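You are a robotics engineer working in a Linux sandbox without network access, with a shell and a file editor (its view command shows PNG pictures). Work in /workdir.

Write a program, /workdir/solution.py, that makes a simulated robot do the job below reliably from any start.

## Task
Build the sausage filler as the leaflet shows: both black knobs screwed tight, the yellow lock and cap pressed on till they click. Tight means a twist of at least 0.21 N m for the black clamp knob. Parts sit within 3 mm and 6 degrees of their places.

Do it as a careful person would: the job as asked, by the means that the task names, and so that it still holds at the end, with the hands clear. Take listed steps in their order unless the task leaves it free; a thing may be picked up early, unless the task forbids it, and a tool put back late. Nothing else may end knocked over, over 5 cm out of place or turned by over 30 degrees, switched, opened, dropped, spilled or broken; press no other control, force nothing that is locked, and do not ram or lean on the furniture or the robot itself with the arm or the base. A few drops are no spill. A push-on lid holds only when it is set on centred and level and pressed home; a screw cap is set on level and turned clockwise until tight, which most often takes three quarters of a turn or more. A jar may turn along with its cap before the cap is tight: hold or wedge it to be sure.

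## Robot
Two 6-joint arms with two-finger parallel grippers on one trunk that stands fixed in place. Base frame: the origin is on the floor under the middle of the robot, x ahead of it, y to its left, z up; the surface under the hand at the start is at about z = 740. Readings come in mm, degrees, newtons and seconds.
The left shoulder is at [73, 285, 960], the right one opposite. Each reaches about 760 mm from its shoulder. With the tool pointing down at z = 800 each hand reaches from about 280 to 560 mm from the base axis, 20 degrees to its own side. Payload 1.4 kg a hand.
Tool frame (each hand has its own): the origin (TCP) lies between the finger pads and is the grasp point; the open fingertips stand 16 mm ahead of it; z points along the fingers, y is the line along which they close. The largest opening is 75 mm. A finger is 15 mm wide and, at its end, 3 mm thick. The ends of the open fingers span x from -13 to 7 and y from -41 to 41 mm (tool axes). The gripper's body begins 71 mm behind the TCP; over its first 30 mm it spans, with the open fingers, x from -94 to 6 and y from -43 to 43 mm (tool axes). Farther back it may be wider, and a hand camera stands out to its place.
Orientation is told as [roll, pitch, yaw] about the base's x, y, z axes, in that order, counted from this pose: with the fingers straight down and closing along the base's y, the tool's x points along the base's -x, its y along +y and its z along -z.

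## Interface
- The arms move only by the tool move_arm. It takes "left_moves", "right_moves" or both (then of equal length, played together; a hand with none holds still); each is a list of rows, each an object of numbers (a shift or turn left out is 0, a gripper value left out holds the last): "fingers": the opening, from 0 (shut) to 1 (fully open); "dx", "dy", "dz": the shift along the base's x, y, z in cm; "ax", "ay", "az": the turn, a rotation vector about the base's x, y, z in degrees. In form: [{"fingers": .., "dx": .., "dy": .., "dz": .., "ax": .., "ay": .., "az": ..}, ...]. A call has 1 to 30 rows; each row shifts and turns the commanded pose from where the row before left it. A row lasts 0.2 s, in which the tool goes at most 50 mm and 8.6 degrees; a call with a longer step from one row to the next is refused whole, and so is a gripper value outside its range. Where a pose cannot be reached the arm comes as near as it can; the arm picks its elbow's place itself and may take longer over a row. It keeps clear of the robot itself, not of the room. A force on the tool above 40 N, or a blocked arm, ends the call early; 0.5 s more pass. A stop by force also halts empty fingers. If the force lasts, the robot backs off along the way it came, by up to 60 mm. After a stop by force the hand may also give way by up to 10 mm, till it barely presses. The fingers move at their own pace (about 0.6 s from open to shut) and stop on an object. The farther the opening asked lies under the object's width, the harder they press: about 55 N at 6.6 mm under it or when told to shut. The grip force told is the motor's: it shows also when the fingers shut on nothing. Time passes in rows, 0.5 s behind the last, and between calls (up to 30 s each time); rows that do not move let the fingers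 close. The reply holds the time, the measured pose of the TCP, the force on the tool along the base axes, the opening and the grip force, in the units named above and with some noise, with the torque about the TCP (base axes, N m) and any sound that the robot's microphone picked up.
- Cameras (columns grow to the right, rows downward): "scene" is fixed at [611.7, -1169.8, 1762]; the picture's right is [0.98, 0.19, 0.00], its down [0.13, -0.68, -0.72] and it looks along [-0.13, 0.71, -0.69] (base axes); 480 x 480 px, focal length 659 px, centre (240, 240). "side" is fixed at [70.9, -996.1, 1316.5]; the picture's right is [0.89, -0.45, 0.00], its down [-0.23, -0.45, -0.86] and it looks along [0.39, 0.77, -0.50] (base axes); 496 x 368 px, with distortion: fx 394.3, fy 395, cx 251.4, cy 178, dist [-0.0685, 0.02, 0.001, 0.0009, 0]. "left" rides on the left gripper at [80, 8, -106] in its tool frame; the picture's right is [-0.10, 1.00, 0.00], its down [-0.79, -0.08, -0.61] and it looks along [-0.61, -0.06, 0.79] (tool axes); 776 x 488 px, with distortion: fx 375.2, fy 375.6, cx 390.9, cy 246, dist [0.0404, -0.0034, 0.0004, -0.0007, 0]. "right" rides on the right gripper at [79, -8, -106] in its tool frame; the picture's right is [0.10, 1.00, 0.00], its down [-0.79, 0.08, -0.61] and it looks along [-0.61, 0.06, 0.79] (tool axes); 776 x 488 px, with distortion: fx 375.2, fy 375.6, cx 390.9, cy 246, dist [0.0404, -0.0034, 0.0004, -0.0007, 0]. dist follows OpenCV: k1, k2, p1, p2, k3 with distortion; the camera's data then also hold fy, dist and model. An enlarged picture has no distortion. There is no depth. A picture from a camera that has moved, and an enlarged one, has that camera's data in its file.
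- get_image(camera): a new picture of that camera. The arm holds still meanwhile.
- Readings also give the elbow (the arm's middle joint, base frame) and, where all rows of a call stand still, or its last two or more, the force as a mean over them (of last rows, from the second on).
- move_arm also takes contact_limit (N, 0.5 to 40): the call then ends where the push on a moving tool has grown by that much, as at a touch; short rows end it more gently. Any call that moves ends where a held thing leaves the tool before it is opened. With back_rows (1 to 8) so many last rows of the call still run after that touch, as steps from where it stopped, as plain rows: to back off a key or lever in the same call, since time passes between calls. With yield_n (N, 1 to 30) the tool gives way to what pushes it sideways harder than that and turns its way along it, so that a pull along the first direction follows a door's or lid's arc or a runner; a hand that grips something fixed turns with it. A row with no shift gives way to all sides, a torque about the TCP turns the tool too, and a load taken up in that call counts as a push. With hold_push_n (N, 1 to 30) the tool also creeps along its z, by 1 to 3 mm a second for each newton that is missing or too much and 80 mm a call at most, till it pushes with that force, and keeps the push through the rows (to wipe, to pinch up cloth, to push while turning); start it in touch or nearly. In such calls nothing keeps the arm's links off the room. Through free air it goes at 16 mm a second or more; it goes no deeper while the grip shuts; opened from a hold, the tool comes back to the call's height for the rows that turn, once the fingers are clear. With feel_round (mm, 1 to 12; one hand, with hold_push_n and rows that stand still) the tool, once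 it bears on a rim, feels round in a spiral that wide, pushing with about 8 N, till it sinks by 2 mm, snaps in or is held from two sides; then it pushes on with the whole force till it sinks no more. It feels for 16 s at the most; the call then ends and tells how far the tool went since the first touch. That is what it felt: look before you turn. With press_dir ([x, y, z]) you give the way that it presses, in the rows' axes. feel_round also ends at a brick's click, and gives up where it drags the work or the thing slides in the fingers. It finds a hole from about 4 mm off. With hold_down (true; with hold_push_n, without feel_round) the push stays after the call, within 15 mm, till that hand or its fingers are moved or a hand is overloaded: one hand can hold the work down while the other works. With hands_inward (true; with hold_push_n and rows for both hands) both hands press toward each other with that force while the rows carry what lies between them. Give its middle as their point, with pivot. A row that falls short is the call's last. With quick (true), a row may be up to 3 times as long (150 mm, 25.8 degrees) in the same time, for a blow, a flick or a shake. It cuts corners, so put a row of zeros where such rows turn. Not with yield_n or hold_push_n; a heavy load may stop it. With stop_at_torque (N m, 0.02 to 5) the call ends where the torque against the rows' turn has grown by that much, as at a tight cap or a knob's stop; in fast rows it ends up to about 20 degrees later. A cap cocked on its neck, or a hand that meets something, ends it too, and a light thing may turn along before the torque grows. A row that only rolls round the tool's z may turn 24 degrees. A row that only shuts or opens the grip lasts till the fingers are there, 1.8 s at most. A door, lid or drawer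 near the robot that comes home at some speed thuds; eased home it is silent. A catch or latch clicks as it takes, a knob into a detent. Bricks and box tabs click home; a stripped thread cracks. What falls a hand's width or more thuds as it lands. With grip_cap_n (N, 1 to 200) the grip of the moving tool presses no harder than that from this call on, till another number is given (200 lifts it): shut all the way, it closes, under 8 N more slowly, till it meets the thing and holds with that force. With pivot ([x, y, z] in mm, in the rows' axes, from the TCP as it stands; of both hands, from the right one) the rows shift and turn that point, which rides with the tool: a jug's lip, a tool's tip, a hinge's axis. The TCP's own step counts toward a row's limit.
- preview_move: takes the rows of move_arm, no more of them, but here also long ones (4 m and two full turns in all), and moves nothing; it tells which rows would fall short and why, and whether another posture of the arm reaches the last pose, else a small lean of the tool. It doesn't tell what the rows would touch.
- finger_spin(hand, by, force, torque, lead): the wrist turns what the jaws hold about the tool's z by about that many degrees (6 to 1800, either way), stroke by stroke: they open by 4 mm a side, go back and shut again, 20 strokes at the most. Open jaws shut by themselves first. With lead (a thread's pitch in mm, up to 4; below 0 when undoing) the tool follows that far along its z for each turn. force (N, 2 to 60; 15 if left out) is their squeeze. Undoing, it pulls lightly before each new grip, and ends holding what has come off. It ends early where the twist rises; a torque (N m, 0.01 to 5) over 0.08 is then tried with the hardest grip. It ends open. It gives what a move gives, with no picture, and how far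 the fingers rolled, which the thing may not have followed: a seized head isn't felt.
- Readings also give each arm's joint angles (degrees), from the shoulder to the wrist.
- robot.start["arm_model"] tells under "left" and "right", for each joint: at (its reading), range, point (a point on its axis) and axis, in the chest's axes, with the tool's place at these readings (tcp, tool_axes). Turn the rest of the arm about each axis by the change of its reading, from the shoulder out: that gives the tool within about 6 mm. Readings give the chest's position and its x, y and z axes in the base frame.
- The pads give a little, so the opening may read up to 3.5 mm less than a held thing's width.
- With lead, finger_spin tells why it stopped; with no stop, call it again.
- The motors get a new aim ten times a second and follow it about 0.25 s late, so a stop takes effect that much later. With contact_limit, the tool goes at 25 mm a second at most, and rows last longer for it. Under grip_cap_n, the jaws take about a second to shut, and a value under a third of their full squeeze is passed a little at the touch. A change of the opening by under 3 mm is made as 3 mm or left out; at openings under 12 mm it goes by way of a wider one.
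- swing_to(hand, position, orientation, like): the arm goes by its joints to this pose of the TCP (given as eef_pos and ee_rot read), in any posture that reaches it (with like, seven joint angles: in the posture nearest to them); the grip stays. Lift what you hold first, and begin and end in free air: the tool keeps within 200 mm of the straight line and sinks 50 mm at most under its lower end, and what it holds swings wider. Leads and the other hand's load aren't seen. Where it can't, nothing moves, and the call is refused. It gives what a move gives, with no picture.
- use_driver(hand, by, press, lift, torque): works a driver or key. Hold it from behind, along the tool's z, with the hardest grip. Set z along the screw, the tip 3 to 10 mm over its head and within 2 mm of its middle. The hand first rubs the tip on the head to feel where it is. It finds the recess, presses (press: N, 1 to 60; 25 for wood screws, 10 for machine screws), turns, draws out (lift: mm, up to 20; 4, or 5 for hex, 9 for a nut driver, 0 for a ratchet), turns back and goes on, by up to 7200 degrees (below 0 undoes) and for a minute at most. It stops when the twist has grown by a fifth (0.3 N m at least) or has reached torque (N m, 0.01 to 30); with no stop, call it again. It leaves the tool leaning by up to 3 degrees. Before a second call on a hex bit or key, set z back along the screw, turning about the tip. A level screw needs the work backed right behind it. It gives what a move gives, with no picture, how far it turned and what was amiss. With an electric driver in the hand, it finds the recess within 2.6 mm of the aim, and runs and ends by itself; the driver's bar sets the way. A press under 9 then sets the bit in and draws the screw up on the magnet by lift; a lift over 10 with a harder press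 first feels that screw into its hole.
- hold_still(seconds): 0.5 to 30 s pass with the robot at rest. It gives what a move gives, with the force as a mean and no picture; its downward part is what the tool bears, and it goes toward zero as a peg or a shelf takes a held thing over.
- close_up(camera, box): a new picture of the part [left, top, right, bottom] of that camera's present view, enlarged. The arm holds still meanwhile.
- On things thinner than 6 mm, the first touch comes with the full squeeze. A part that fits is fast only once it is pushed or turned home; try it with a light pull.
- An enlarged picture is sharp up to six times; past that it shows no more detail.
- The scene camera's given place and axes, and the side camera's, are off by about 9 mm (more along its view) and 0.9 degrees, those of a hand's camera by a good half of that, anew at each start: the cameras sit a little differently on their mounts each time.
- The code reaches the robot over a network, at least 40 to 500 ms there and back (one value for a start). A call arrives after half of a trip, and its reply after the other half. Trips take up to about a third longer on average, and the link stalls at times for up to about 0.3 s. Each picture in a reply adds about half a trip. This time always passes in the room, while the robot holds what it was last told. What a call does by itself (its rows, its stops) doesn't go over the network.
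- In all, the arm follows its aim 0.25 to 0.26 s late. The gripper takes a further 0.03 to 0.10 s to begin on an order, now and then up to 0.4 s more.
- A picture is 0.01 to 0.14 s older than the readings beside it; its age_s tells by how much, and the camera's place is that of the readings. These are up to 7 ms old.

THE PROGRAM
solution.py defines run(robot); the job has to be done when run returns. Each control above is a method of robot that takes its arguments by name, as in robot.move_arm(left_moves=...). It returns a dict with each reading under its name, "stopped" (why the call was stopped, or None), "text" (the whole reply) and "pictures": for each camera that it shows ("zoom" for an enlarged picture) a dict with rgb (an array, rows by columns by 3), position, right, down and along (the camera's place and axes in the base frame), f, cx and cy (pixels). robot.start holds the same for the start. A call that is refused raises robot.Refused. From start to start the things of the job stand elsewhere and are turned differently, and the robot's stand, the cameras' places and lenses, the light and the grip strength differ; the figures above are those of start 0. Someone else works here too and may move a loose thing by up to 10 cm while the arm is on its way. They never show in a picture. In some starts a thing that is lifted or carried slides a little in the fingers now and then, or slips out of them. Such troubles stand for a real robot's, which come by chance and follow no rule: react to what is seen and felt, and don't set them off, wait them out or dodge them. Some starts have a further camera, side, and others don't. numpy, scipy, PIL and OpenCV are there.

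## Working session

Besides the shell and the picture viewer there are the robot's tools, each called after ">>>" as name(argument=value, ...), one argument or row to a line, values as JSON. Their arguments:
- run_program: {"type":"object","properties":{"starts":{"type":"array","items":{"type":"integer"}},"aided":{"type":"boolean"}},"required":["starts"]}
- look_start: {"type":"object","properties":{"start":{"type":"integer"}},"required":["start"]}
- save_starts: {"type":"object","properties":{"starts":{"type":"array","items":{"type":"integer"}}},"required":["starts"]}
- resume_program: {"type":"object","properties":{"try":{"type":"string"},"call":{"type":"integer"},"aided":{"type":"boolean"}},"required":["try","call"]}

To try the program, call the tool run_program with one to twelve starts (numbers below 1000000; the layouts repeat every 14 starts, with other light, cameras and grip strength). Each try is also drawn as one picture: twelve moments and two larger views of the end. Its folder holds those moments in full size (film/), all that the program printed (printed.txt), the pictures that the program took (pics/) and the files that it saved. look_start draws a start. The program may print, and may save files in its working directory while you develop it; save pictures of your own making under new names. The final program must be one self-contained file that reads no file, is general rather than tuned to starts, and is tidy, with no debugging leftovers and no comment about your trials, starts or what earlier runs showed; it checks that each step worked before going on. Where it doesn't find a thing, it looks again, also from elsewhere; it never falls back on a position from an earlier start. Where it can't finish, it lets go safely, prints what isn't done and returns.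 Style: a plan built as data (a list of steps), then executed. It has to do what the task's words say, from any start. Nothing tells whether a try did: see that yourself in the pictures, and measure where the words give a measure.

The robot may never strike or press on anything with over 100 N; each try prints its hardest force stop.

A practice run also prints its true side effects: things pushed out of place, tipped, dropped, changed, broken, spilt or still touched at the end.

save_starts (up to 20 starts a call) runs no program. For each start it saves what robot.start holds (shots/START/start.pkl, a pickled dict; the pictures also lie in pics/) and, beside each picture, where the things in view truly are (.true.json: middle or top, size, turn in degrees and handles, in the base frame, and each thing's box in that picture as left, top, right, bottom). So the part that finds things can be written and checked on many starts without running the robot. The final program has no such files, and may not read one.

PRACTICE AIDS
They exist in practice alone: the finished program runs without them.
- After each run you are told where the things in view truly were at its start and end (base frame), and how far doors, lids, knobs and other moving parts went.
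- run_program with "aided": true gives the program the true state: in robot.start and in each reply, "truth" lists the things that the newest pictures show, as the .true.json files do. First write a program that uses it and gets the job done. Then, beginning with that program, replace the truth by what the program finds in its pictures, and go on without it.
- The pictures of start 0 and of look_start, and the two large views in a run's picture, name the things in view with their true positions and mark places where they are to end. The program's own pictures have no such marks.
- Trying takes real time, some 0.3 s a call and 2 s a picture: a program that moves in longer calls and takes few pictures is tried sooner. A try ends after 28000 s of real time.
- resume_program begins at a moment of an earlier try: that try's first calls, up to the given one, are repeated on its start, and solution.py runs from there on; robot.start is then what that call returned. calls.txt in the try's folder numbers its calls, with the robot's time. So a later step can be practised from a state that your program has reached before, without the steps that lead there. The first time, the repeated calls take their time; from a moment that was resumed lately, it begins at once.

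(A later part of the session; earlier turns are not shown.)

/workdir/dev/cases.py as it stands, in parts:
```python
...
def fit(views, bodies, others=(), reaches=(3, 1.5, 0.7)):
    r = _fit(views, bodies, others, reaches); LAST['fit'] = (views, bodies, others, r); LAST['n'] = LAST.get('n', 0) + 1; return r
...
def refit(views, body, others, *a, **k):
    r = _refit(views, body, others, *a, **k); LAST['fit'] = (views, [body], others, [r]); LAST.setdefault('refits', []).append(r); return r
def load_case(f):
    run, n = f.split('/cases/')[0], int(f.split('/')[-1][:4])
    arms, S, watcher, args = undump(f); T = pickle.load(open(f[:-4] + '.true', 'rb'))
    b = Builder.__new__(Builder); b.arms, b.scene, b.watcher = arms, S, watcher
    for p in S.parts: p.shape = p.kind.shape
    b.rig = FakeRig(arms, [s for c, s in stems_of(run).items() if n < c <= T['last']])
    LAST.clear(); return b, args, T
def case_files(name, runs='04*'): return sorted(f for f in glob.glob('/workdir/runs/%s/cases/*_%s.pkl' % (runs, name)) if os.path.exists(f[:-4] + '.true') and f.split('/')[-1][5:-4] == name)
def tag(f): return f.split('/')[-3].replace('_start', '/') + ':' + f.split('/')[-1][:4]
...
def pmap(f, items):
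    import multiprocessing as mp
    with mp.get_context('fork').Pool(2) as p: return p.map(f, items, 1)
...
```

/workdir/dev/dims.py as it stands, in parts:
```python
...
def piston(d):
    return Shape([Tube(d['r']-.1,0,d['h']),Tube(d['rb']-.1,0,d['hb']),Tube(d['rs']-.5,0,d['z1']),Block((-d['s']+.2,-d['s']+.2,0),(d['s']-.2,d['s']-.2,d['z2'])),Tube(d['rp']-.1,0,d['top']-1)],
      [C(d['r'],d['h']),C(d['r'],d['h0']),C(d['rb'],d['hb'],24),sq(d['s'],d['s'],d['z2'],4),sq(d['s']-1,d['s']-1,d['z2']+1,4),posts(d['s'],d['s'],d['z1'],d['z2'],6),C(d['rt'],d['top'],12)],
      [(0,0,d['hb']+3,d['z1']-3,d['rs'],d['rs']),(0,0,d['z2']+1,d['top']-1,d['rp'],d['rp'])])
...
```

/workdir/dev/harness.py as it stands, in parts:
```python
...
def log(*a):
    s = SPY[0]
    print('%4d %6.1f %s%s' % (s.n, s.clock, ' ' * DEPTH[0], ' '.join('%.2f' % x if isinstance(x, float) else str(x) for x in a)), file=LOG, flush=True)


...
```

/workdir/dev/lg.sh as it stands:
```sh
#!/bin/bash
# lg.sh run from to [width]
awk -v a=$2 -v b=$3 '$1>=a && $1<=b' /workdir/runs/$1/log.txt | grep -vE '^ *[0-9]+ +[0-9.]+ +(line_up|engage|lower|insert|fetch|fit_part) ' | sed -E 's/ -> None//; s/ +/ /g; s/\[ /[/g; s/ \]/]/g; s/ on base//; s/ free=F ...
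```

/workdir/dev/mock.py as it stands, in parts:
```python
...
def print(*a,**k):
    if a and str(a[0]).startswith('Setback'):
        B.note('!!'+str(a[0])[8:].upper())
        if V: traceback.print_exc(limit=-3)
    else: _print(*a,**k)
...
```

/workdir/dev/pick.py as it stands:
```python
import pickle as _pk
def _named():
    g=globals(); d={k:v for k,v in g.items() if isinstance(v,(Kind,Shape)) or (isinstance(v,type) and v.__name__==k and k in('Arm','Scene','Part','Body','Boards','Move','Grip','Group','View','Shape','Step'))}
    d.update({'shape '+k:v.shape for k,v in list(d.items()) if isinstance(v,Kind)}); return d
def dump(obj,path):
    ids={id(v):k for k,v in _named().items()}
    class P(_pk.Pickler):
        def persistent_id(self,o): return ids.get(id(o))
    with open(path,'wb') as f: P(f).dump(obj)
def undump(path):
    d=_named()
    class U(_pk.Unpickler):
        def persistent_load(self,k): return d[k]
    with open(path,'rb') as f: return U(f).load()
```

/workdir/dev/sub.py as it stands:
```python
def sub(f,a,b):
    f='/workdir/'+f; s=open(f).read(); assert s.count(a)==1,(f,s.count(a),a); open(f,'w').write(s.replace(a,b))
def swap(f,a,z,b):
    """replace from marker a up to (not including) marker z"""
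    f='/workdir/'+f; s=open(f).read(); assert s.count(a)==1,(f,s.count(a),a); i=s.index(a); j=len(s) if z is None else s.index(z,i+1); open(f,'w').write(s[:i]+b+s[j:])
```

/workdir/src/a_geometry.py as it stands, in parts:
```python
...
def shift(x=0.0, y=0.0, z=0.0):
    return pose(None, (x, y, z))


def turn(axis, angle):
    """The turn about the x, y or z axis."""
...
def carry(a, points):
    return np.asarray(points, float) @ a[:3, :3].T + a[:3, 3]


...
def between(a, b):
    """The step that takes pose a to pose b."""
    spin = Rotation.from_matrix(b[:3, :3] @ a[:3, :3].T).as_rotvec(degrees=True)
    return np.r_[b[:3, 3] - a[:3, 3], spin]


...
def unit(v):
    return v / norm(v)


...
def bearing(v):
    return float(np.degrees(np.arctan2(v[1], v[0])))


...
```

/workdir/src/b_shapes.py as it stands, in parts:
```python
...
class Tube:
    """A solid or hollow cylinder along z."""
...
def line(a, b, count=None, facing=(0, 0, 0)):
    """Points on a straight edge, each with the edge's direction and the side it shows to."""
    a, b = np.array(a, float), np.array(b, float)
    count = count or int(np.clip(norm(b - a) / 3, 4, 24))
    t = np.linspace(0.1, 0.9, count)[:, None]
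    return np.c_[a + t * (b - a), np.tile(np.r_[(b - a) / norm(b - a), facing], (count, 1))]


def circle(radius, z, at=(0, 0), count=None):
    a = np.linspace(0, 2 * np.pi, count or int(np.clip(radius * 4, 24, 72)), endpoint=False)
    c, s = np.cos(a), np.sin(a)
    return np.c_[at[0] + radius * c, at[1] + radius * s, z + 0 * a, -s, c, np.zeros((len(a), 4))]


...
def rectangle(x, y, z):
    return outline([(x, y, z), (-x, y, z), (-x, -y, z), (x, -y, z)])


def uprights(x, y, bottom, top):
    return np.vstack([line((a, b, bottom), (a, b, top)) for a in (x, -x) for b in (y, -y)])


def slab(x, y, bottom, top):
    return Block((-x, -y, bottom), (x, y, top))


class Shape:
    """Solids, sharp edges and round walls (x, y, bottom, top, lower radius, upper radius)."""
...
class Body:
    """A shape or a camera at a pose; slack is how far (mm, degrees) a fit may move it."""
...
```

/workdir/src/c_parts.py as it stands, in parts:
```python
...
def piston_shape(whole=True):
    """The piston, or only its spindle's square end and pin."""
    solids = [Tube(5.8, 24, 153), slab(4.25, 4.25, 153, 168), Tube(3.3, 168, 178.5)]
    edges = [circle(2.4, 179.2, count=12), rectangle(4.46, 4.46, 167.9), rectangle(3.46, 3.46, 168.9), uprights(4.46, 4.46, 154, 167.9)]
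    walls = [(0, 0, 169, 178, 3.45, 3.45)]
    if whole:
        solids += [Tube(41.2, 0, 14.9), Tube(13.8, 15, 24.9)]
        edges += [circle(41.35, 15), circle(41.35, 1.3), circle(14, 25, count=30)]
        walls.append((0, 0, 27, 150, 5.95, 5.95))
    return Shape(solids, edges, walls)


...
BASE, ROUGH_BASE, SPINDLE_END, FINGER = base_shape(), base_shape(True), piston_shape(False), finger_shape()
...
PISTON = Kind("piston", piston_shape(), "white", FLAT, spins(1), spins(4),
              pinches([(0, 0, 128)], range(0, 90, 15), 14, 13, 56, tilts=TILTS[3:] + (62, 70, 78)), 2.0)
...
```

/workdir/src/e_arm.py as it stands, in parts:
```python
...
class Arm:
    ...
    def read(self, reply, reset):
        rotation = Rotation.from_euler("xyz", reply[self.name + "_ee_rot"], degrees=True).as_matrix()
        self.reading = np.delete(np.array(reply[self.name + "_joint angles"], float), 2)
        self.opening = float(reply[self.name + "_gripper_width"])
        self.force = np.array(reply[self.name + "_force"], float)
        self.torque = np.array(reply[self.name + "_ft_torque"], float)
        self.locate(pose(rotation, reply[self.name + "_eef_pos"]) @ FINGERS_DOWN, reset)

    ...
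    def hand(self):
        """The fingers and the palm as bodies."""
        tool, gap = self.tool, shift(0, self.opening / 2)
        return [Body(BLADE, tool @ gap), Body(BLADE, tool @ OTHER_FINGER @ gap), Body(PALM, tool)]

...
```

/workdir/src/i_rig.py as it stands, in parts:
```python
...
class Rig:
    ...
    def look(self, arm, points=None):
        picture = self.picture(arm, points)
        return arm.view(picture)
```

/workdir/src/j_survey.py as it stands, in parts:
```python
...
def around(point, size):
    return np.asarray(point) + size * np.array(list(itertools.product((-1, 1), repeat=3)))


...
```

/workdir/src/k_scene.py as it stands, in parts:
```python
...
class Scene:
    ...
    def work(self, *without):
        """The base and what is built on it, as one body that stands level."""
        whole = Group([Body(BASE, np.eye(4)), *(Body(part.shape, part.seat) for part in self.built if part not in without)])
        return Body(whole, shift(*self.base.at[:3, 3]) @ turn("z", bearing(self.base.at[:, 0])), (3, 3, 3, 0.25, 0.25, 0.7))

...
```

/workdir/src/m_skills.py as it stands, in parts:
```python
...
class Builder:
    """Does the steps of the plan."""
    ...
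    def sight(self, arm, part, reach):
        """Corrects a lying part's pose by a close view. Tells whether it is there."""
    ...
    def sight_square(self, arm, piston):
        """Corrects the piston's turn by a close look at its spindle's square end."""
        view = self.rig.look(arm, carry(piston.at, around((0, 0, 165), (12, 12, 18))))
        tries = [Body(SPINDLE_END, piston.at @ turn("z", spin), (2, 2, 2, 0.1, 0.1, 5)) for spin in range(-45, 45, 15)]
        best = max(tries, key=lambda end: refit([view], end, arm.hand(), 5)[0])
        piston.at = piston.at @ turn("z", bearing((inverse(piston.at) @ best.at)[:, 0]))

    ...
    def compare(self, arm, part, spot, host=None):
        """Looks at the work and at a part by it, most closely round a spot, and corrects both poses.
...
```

View /tmp/m.png

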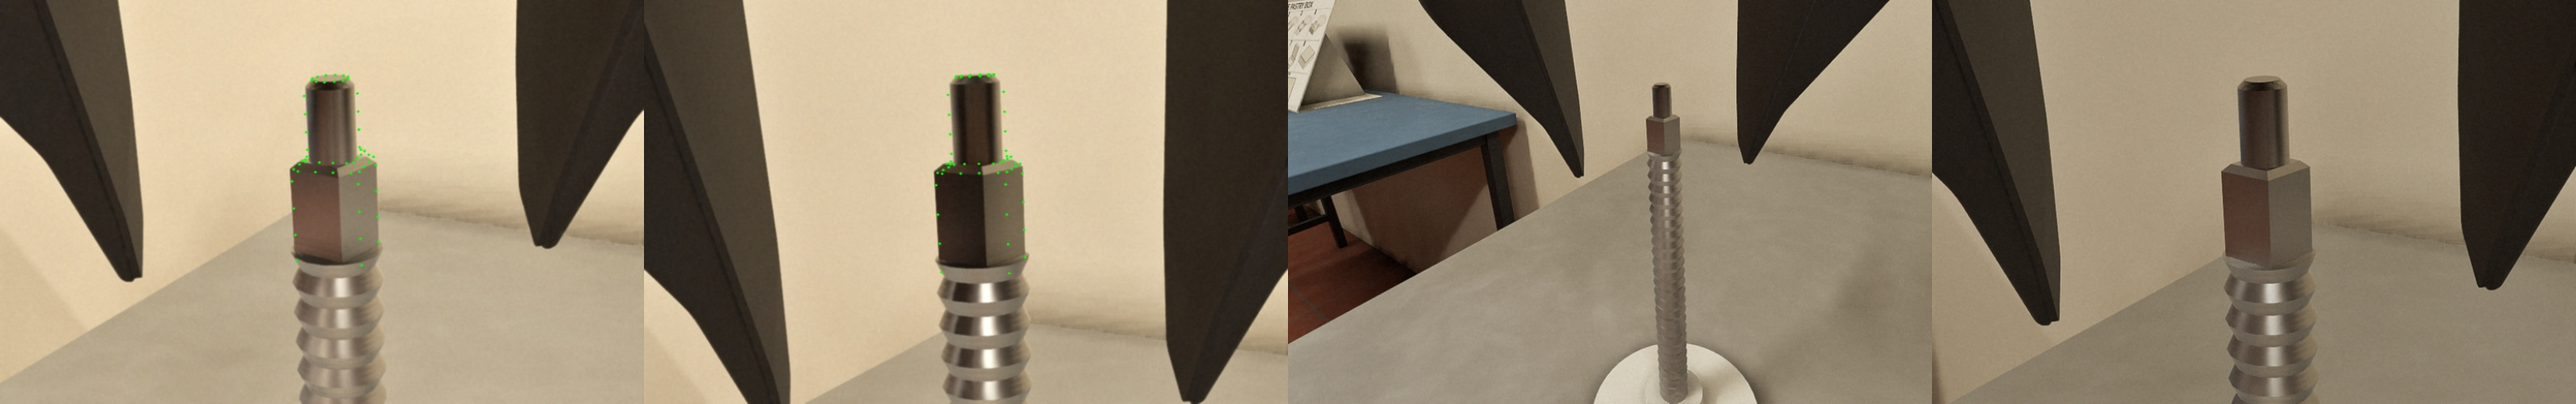

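```bash
cd /workdir; grep -h "sight_square" runs/04[36]_*/log.txt | awk '{y=$(NF-2); t=$NF; d=(y-t+45+180)%90-45; printf "%.0f ", d} END{print ""}'; grep -h "compare.*piston.*true" runs/04[36]_*/log.txt | grep -v "piston -> \|held" | grep "compare [a-z]* piston" | sed -E 's/.*yaw ([-0-9.]+)\/([-0-9]+).*/\1 \2/' | awk '{d=($1-$2+45+720)%90-45; printf "%.0f ", d} END{print ""}'; cat src/b_shapes.py | sed -n 95,173p
```

```text
1 -1 -2 3 -2 -0 -0 -0 -0 19 1 -1 -7 1 -0 -0 -2 1 -5 1 -1 -1 0 0 1 1 -0 -0 -0 -0 -0 2 1 -1 -1 -0 0 -0 31 -0 -0 -0 -1 -0 0 -0 18 -2 -0 17 -1 -1 1 -0 1 -1 -37 1 -2 -2 -3 0 10 1 -0 -2 1 0 -1 0 -2 1 -0 -1 -1 -1 -1 16 -0 -1 -6 
-5 -6 -6 0 1 1 -6 -7 -2 -6 -5 0 0 0 2 0 -0 0 0 -0 9 -5 -6 1 -1 -1 -1 2 2 2 0 1 1 1 1 1 -0 -0 0 0 -1 -1 -1 -2 0 -0 -1 -0 -1 -8 -14 -15 -14 -15 -16 -16 -16 -16 -16 -1 -1 0 3 3 3 3 -1 -1 1 0 1 1 0 18 18 17 -0 -1 -1 0 2 1 1 -1 -0 -0 10 10 5 -3 -4 -3 -4 -3 -3 3 -1 -1 -1 -2 -2 -1 -3 -3 -3 -3 -2 -1 1 -0 -0 -0 1 -6 -5 -5 -5 -6 -5 -5 -4 -1 


class Shape:
    """Solids, sharp edges and round walls (x, y, bottom, top, lower radius, upper radius)."""

    def __init__(self, solids, edges=(), walls=()):
        self.solids, self.walls = solids, walls
        self.edges = np.vstack(edges) if len(edges) else np.zeros((0, 9))
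        self.low = np.min([s.low for s in solids], 0)
        self.high = np.max([s.high for s in solids], 0)
        self.middle, self.reach = (self.low + self.high) / 2, norm(self.high - self.low) / 2

    def skin(self):
        points = np.vstack([s.skin() for s in self.solids])
        return np.random.default_rng(0).permutation(points[self.distance(points) > -0.5])

    def distance(self, points):
        return np.min([s.distance(points) for s in self.solids], 0)

    def hides(self, eye, points):
        return np.any([s.hides(eye, points) for s in self.solids], 0)

    def contours(self, eye):
        """The sharp edges and the outlines of the round walls as seen from the eye."""
        found = [self.edges[((eye - self.edges[:, :3]) * self.edges[:, 6:]).sum(1) >= 0]]
        for x, y, bottom, top, lower, upper in self.walls:
            away = eye[:2] - (x, y)
            slope = (upper - lower) / (top - bottom)
            ratio = (lower + slope * (eye[2] - bottom)) / max(norm(away), 1e-6)
            if abs(ratio) < 0.95:
                for a in np.arctan2(away[1], away[0]) + np.arccos(ratio) * np.array([1, -1]):
                    c, s = np.cos(a), np.sin(a)
                    found.append(line((x + lower * c, y + lower * s, bottom), (x + upper * c, y + upper * s, top)))
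        return np.vstack(found)


class Body:
    """A shape or a camera at a pose; slack is how far (mm, degrees) a fit may move it."""

    def __init__(self, shape, at, slack=None):
        self.shape, self.at, self.slack = shape, at, slack

    def distance(self, points):
        return self.shape.distance(carry(inverse(self.at), points))

    def gaps(self, points, far=75.0):
        """The distances of points, as far as they are not plainly greater than that."""
        gaps = np.full(len(points), far + 15)
        corners = carry(self.at, list(itertools.product(*zip(self.shape.low, self.shape.high))))
        near = np.flatnonzero(np.abs(points[:, 0] - corners[:, 0].mean()) < np.ptp(corners[:, 0]) / 2 + far)
        near = near[((points[near] > corners.min(0) - far) & (points[near] < corners.max(0) + far)).all(1)]
        if len(near):
            gaps[near] = self.distance(points[near])
        return gaps

    def hides(self, eye, points):
        back = inverse(self.at)
        return self.shape.hides(carry(back, eye), carry(back, points))

    @property
    def middle(self):
        return carry(self.at, self.shape.middle)

    @property
    def skin(self):
        return carry(self.at, self.shape.skin)


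class Group(Shape):
    """Bodies that move as one shape."""

    def __init__(self, members):
        self.solids = members
        self.middle, self.reach = members[0].middle, members[0].shape.reach + 50

    def contours(self, eye):
        found = [(body.shape.contours(carry(inverse(body.at), eye)), body.at) for body in self.solids]
        return np.vstack([np.c_[carry(at, edges[:, :3]), edges[:, 3:6] @ at[:3, :3].T] for edges, at in found])
```

```bash
cd /workdir; sed -n 1,95p src/b_shapes.py | grep -n "def \(line\|uprights\|rectangle\|circle\)" -A8 | head -60; cat > /tmp/sq0.py <<'E'
exec(open('/workdir/dev/cases.py').read())
def grab(f):
    b, args, T = load_case(f); arm, part = args[:2]
    if part.kind is not PISTON or T['yaw'] is None: return None
    got = []
    def ss(self, arm, piston):
        view = self.rig.look(arm, carry(piston.at, around((0, 0, 165), (12, 12, 18))))
        got.append((tag(f), view, piston.at, arm.hand(), T['yaw'], T['abs']))
    Builder.sight_square = ss
    b.sight(arm, part, args[-1])
    return got[0] if got else None
fs = []
for run in sorted(glob.glob('/workdir/runs/04[36]_*')):
    ns = [int(l.split()[0]) for l in open(run + '/log.txt') if ' sight_square ' in l]
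    allf = case_files('sight', run.split('/')[-1])
    for n in ns:
        c = [f for f in allf if int(f.split('/')[-1][:4]) < n]
        if c: fs.append(c[-1])
R = [r for r in map(grab, sorted(set(fs))) if r]
dump(R, '/tmp/sq.pkl'); print(len(R))
E
export OMP_NUM_THREADS=1 OPENBLAS_NUM_THREADS=1; time python3 /tmp/sq0.py
```

```text
67:def line(a, b, count=None, facing=(0, 0, 0)):
68-    """Points on a straight edge, each with the edge's direction and the side it shows to."""
69-    a, b = np.array(a, float), np.array(b, float)
70-    count = count or int(np.clip(norm(b - a) / 3, 4, 24))
71-    t = np.linspace(0.1, 0.9, count)[:, None]
72-    return np.c_[a + t * (b - a), np.tile(np.r_[(b - a) / norm(b - a), facing], (count, 1))]
73-
74-
75:def circle(radius, z, at=(0, 0), count=None):
76-    a = np.linspace(0, 2 * np.pi, count or int(np.clip(radius * 4, 24, 72)), endpoint=False)
77-    c, s = np.cos(a), np.sin(a)
78-    return np.c_[at[0] + radius * c, at[1] + radius * s, z + 0 * a, -s, c, np.zeros((len(a), 4))]
79-
80-
81-def outline(corners):
82-    return np.vstack([line(a, b) for a, b in zip(corners, corners[1:] + corners[:1])])
83-
--
85:def rectangle(x, y, z):
86-    return outline([(x, y, z), (-x, y, z), (-x, -y, z), (x, -y, z)])
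87-
88-
89:def uprights(x, y, bottom, top):
90-    return np.vstack([line((a, b, bottom), (a, b, top)) for a in (x, -x) for b in (y, -y)])
91-
92-
93-def slab(x, y, bottom, top):
94-    return Block((-x, -y, bottom), (x, y, top))
95-
81
real	0m18.236s
user	0m15.288s
sys	0m1.444s
```

```bash
cd /workdir; cat > /tmp/sq1.py <<'E'
exec(open('/workdir/dev/cases.py').read())
R = undump('/tmp/sq.pkl')
def end_shape(n, tops=True, pin=True):
    solids = [Tube(5.8, 24, 153), slab(4.25, 4.25, 153, 168), Tube(3.3, 168, 178.5)]
    edges = [line((a, b, 154), (a, b, 167.9), n) for a in (4.46, -4.46) for b in (4.46, -4.46)]
    if tops: edges += [rectangle(4.46, 4.46, 167.9), rectangle(3.46, 3.46, 168.9)]
    edges += [circle(2.4, 179.2, count=12)]
    return Shape(solids, edges, [(0, 0, 169, 178, 3.45, 3.45)] * pin)
def variant(shape, slack, step, reaches=None, deep=()):
    def f(k):
        t, view, at, hand, yaw, _ = R[k]
        ray = unit((carry(at, (0, 0, 165)) - view.eye) * (1, 1, 0))
        tries = [Body(shape, shift(*d * ray) @ at @ turn("z", spin), slack) for spin in range(-45, 45, step) for d in (0, *deep)]
        sc = []
        for e in tries:
            s = refit([view], e, hand, 5)[0]
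            if reaches: s = fit([view], [e], hand, reaches)[0][0]
            sc.append(s)
        best = tries[int(np.argmax(sc))]
        return (bearing(best.at[:, 0]) - yaw + 45) % 90 - 45
    return f
V = dict(old=variant(SPINDLE_END, (2, 2, 2, .1, .1, 5), 15),
         dense=variant(end_shape(20), (2, 2, 2, .1, .1, 5), 15),
         dense8=variant(end_shape(20), (8, 8, 3, .1, .1, 8), 15),
         bare8=variant(end_shape(20, False), (8, 8, 3, .1, .1, 8), 15),
         bare8s=variant(end_shape(20, False), (8, 8, 3, .1, .1, 8), 10))
for name, f in V.items():
    globals()['F'] = f
    def g(k): return F(k)
    e = np.array(pmap(g, range(len(R))))
    print(name, 'bad', (np.abs(e) > 4).sum(), 'rms of good %.2f' % np.sqrt((e[np.abs(e) < 4] ** 2).mean()), [(R[k][0], round(e[k])) for k in np.flatnonzero(np.abs(e) > 4)], flush=True)
E
export OMP_NUM_THREADS=1 OPENBLAS_NUM_THREADS=1; time python3 /tmp/sq1.py
```

```text
old bad 10 rms of good 1.10 [('043/34:0398', 19), ('043/34:0407', -7), ('043/35:0327', -5), ('043/41:0692', 31), ('046/43:0430', 17), ('046/43:0441', 17), ('046/46:0387', -37), ('046/48:0363', 10), ('046/55:0412', 16), ('046/55:0423', -6)]
dense bad 2 rms of good 1.00 [('046/43:0430', 20), ('046/43:0441', -31)]
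dense8 bad 0 rms of good 0.92 []
bare8 bad 0 rms of good 0.89 []
bare8s bad 1 rms of good 0.87 [('046/42:0304', -5)]
real	1m48.543s
user	3m11.702s
sys	0m11.407s
```

```bash
cd /workdir; python3 - <<'E'
exec(open('dev/sub.py').read())
sub('src/b_shapes.py', '''def uprights(x, y, bottom, top):
    return np.vstack([line((a, b, bottom), (a, b, top)) for a in (x, -x) for b in (y, -y)])''', '''def uprights(x, y, bottom, top, count=None):
    return np.vstack([line((a, b, bottom), (a, b, top), count) for a in (x, -x) for b in (y, -y)])''')
sub('src/c_parts.py', '''rectangle(3.46, 3.46, 168.9), uprights(4.46, 4.46, 154, 167.9)]''', '''rectangle(3.46, 3.46, 168.9),
             uprights(4.46, 4.46, 154, 167.9, 8 if whole else 20)]''')
sub('src/m_skills.py', '(2, 2, 2, 0.1, 0.1, 5)) for spin', '(8, 8, 3, 0.1, 0.1, 8)) for spin')
E
dev/lg.sh 046_start44 480 600 200 | grep -v "swing_to\|drive\|settle" | head -70
```

```text
 480 928.1 glide right [466.3 -191.4 937.6] 5 force=[0 0 0] -> True miss [-0.1 -0.2 -1.5 -0 -0.1 0.1] F [9 3 1]
 480 928.1 =lower -> True offset [0.1 0.2 1.5 0 0.1 -0.1]
 481 929.5 glide right [466.5 -191.3 939.1] -> True miss [0.1 0.1 0.1 -0 -0 -0] F [5 1 -2]
 483 933 let_go right  30 
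 487 933 compare right washer [72.1 -0 182.9] -> True sup 0.68/949 0.88/340 true [73.2 0.1 181] relerr [-0.7 -0.1 0.1] base [1.5 -2.8 1.8 0.1] tilt 0.5/0 yaw 15.2/-53
 487 933 inspect right washer  -> True hue 0.73/33 0.73/33 0.74/34 0.76/34
 487 933 #### checkpoint before step 11 cpu 150
 487 933 do fit_part washer
 487 933 left_at_work fit_part washer
 487 933 bring fit_part washer
 487 933 uncover Kind(name='washer', shape=<<run_path>.Shape object at 0x7fe2
 487 933 take washer Move(left tilt 47->47 cost 5.8)
 493 947.9 sight left washer 16 -> True sup 0.94/99 err [-2 -1.5 4.8] est [-187.4 -40.8 5.7] true [-184 -42.9 2] tilt 0.0/0 yaw -105.0/-176.0
 494 950.2 glide left [221.9 -254.4 776.3] -> True miss [0.9 0.8 0.7 -0.2 -0.1 -0] F [-3 9 2]
 495 950.2 sight left washer 5 -> True sup 0.96/97 err [-1.6 -1.1 4.7] est [-187 -40.4 5.6] true [-184 -42.9 2] tilt 0.0/0 yaw -105.0/-176.0
 495 950.2 grasp left washer  40.00
 497 954.3 glide left [222.3 -254 760.2] 6 -> True miss [-3.9 1.2 -2.2 -0 0.4 -0.8] F [-0 0 3]
 498 955.2 ! move_arm {} left hand out of reach, approached as far as the arm can: row 1 (row 1: the arm would meet the robot's body; short by 10 mm and 3 degrees)
 498 955.2 back_out
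 509 977.6 look_round
 533 1014.5 =look_round base err [-1.3 9.4 0 0 0 -0.2] at [398.1 -185.6] yaw 7 lacks []
 533 1014.5 left_at_work fit_part washer
 533 1014.5 bring fit_part washer
 533 1014.5 uncover Kind(name='washer', shape=<<run_path>.Shape object at 0x7fe2
 533 1014.5 take washer Move(right tilt 12->12 cost 6.6)
 537 1035.2 sight right washer 16 -> True sup 0.92/111 err [-3 2.1 1.4] est [-186.4 -50.4 3.4] true [-184 -42.9 2] tilt 0.0/0 yaw -75.0/-176.0
 538 1038.2 glide right [219.6 -260 774.1] -> True miss [1.2 -0.4 -0.9 0 0.1 0.3] F [-1 -2 4]
 539 1038.2 sight right washer 5 -> True sup 0.99/109 err [-2.6 1.7 0.3] est [-186.1 -50.8 2.3] true [-184 -42.9 2] tilt 0.0/0 yaw -75.0/-176.0
 539 1038.2 grasp right washer  40.00
 542 1044.2 glide right [220 -260.5 757] 6 -> True miss [-0.1 0.7 -0.8 0 0.2 0.1] F [0 -0 7]
 545 1048.5 sight_held right 6 -> True sup 0.95/82 open 22.1 err [-2.4 1.3 0.2] tilt 0.2
 545 1048.5 =take -> True opening 22.1
 549 1062.1 sight_held right 8 -> True sup 0.88/81 open 22.1 err [0.2 -1.3 -0.5] tilt 0.3
 551 1070.2 watch right [-72.1 0 203] 38 left
 553 1070.2 sight_held right 4 <<run_path>.View object at 0x7fe28809a9d0> -> True sup 0.81/82 open 22.1 err [-0.5 -1.7 -0.3] tilt 0.4
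 555 1070.2 compare right washer [-72.1 0 203] -> False sup 0.39/1781 0.71/337 true [-71.6 10.8 219] relerr [-0.6 -11.3 -0.3] base [-1.3 9.4 0 -0.2] tilt 0.4/1 yaw 89.9/-13
 556 1075.8 glide right [326.2 -192.2 964.9] 4 -> True miss [-1 -1.8 -0.5 -0.3 0.3 -0.1] F [-1 1 2]
 559 1077.5 sight_held right 4 <<run_path>.View object at 0x7fe28589e550> -> True sup 0.89/81 open 22.1 err [0.2 -1.3 -0.2] tilt 1.2
 561 1077.5 compare right washer [-72.1 0 203] None -> False sup 0.35/1755 0.73/328 true [-70.6 10.7 208] relerr [0.1 -11 -0.2] base [-1.3 9.4 0 -0.2] tilt 1.2/1 yaw 90.2/-13
 563 1087.5 watch right [-72.1 0 203] 24 left
 565 1087.5 sight_held right 4 <<run_path>.View object at 0x7fe28589e4d0> -> True sup 0.89/82 open 22.1 err [0.8 -2 -0.3] tilt 1.3
 567 1087.5 compare right washer [-72.1 0 203] None -> False sup 0.47/1575 0.78/312 true [-71.6 10.8 208] relerr [0.7 -11.7 -0.3] base [-1.3 9.4 0 -0.2] tilt 1.3/1 yaw 90.2/-13
 567 1087.5 !!!! Setback: the washer cannot be made out over the base engage < insert < fit_part < do
 567 1087.5 back_out
 571 1098 lay_down Move(right tilt 12->12 cost 6.6) [2.3 0 16.6]
 578 1121.3 glide right [220.7 -264.8 761] -> True miss [0.1 0 0 -0 -0 0] F [0 -0 3]
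 580 1125.6 let_go right  40.00 
 581 1125.6 sight right washer 16 -> True sup 0.93/111 err [-2.2 1.5 1.6] est [-186.1 -54.1 3.6] true [-184.4 -45.8 2] tilt 0.0/0 yaw -75.3/-179.0
 583 1131.2 look_round
```

```bash
cd /workdir; cat > /tmp/w0.py <<'E'
exec(open('/workdir/dev/cases.py').read())
class Done(Exception): pass
def one(f):
    b, args, T = load_case(f); out = {}
    if T['base'] is None: return None
    def rw(view, work, others, reach, least=0.0):
        moved, ray = copy.copy(work), unit(work.middle - view.eye)
        s0 = fit([view], [Body(work.shape, work.at)], others, (0.7,))[0]
        support, count = refit([view], moved, others, reach); first = (support, count, between(T['base'], moved.at))
        if support < 0.68 and count > 100:
            guesses = [shift(*away * ray) @ at for at in (work.at, moved.at) for away in (-10, 10)]
            support, count = refit([view], moved, others, 22, [work.at, *guesses])
        out.update(f=f, s0=s0, e0=between(T['base'], work.at), first=first, s=support, n=count, e=between(T['base'], moved.at), kind=args[1].kind.name); raise Done
    globals()['refit_work'] = rw
    try: b.compare(*args)
    except Done: return out
fs = case_files('compare', '046*')
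R = [r for r in pmap(one, fs) if r]; pickle.dump(R, open('/tmp/w0.pkl', 'wb'))
print(len(R))
E
export OMP_NUM_THREADS=1 OPENBLAS_NUM_THREADS=1; time timeout 570 python3 /tmp/w0.py; cat src/f_calibration.py
```

```text
558


# ---------------------------------------------------------------- calibration

def fit_mount(arm, pictures):
    """Finds where the camera sits on the hand from pictures of the open fingers. Gives the edges' support."""
    camera = Body(None, arm.mount, (4, 4, 8, 0.6, 0.6, 0.6))
    views = [View(picture, camera) for picture in pictures]
    gap = shift(0, arm.opening / 2)
    fingers = [Body(FINGER, gap), Body(FINGER, OTHER_FINGER @ gap)]
    for view in views:
        view.tone = np.minimum(view.tone, view.grey - 0.25)
    tries = []
    for depth in (-14, -7, 0, 7, 14):
        camera.at = arm.mount @ shift(z=depth)
        tries.append((min(fit(views, fingers, reaches=(9, 5, 2.5, 1)))[0], camera.at))
    support, mount = max(tries, key=lambda item: item[0])
    if support > 0.45:
        arm.mount = arm.seen_mount = mount
    return support


def sight_base(view, guess, work=None):
    """Finds the base in one view whatever the camera's error. Gives the support and the camera's pose on the base.

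    The work, where it is known, tells what is built on the base and which way round it stands.
    """
    red = hue_mask(view, "red").astype(np.uint8)
    sharp, flat = copy.copy(view), copy.copy(view)
    flat.tone = cv2.GaussianBlur(np.dstack([cv2.morphologyEx(red, cv2.MORPH_CLOSE, np.ones((3, 3)))] * 3)
                                 .astype(np.float32), (0, 0), 1.5)
    found = scan(flat, ROUGH_BASE, red, [shift(z=TABLE) @ turn("z", yaw) for yaw in range(0, 180, 10)], guess, 80, 5.0)
    base, tries = Body(work.shape if work else BASE, np.eye(4)), [(0, None)]

    def polish(camera):
        sharp.camera = Body(None, camera, (20, 20, 20, 4, 4, 4))
        support, count = fit([sharp], [base], reaches=(6, 3, 3, 1.5, 0.7))[0]
        tries.append((support * (count > 150), sharp.camera.at))
        return max(tries, key=lambda item: item[0])

    best = tries[0]
    for _, at in itertools.takewhile(lambda _: best[0] < 0.8, found[:6]):
        for start in at @ spins(2):
            if not work or start[:, 0] @ work.at[:, 0] > 0:
                flat.camera = Body(None, inverse(start) @ view.camera.at, (20, 20, 20, 4, 4, 4))
                fit([flat], [Body(ROUGH_BASE, base.at)], reaches=(24, 14, 14, 7, 3))
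                best = polish(flat.camera.at)
    for _ in range(14):
        if 0 < best[0] < 0.82:
            best = polish(nudged(shift(z=60), CHANCE.normal(0, (2, 2, 4, 1.5, 1.5, 1.5))) @ shift(z=-60) @ best[1])
    return best


ERROR_SPREAD = np.array([0.5, 0.5, 0.4, 3, 2, 3] + [0.3] * 6 + [2.5, 4, 1.2, 0.35, 0.35, 1e-3])


def arm_model(arm, errors):
    """The joints' offsets, the camera's mount and the root's pose for errors given in units of their spread."""
    offsets, tweak, slip = (errors * ERROR_SPREAD).reshape(3, 6)
    usual = solve(arm.side, hand_at((400, 250 * arm.side, 800)))
    root = chain(arm.side, np.array([usual, usual + offsets]))[0][:, :3, 3]
    return offsets, nudged(np.eye(4), tweak) @ arm.seen_mount, nudged(shift(*root[0]), slip) @ shift(*-root[1])


def calibrate(arms, sightings):
    """Fits the arms' errors to sightings (arm, its joints, its camera's pose on the base). Gives the base's pose."""
    middle = np.array([0, 0, 60.0])
    joints = np.array([sensed for _, sensed, _ in sightings])
    backwards = np.array([inverse(camera) for _, _, camera in sightings])

    def bases(errors):
        found = np.zeros_like(backwards)
        for arm, some in zip(arms, errors.reshape(len(arms), -1)):
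            offsets, mount, root = arm_model(arm, some)
            own = [sighting[0] is arm for sighting in sightings]
            found[own] = root @ chain(arm.side, joints[own] + offsets)[0] @ mount @ backwards[own]
        return found

    def misses(x):
        seen = inverse(shift(*x[:2], TABLE) @ turn("z", x[2])) @ bases(x[3:])
        twists = Rotation.from_matrix(seen[:, :3, :3]).as_rotvec(degrees=True)
        return np.r_[x[3:], ((seen[:, :3, :3] @ middle + seen[:, :3, 3] - middle) / 0.55).ravel(), (twists / 0.16).ravel()]

    errors = np.zeros(len(ERROR_SPREAD) * len(arms))
    x = min((np.r_[base[:2, 3], bearing(base[:, 0]), errors] for base in bases(errors)), key=lambda x: np.abs(misses(x)).sum())
    for loss in ("soft_l1", "cauchy"):
        x = least_squares(misses, x, loss=loss, f_scale=3, max_nfev=20).x
    for arm, some in zip(arms, x[3:].reshape(len(arms), -1)):
        arm.offsets, arm.mount, arm.root = arm_model(arm, some)
    return shift(*x[:2], TABLE) @ turn("z", x[2])
real	5m38.365s
user	10m4.205s
sys	0m14.355s
```

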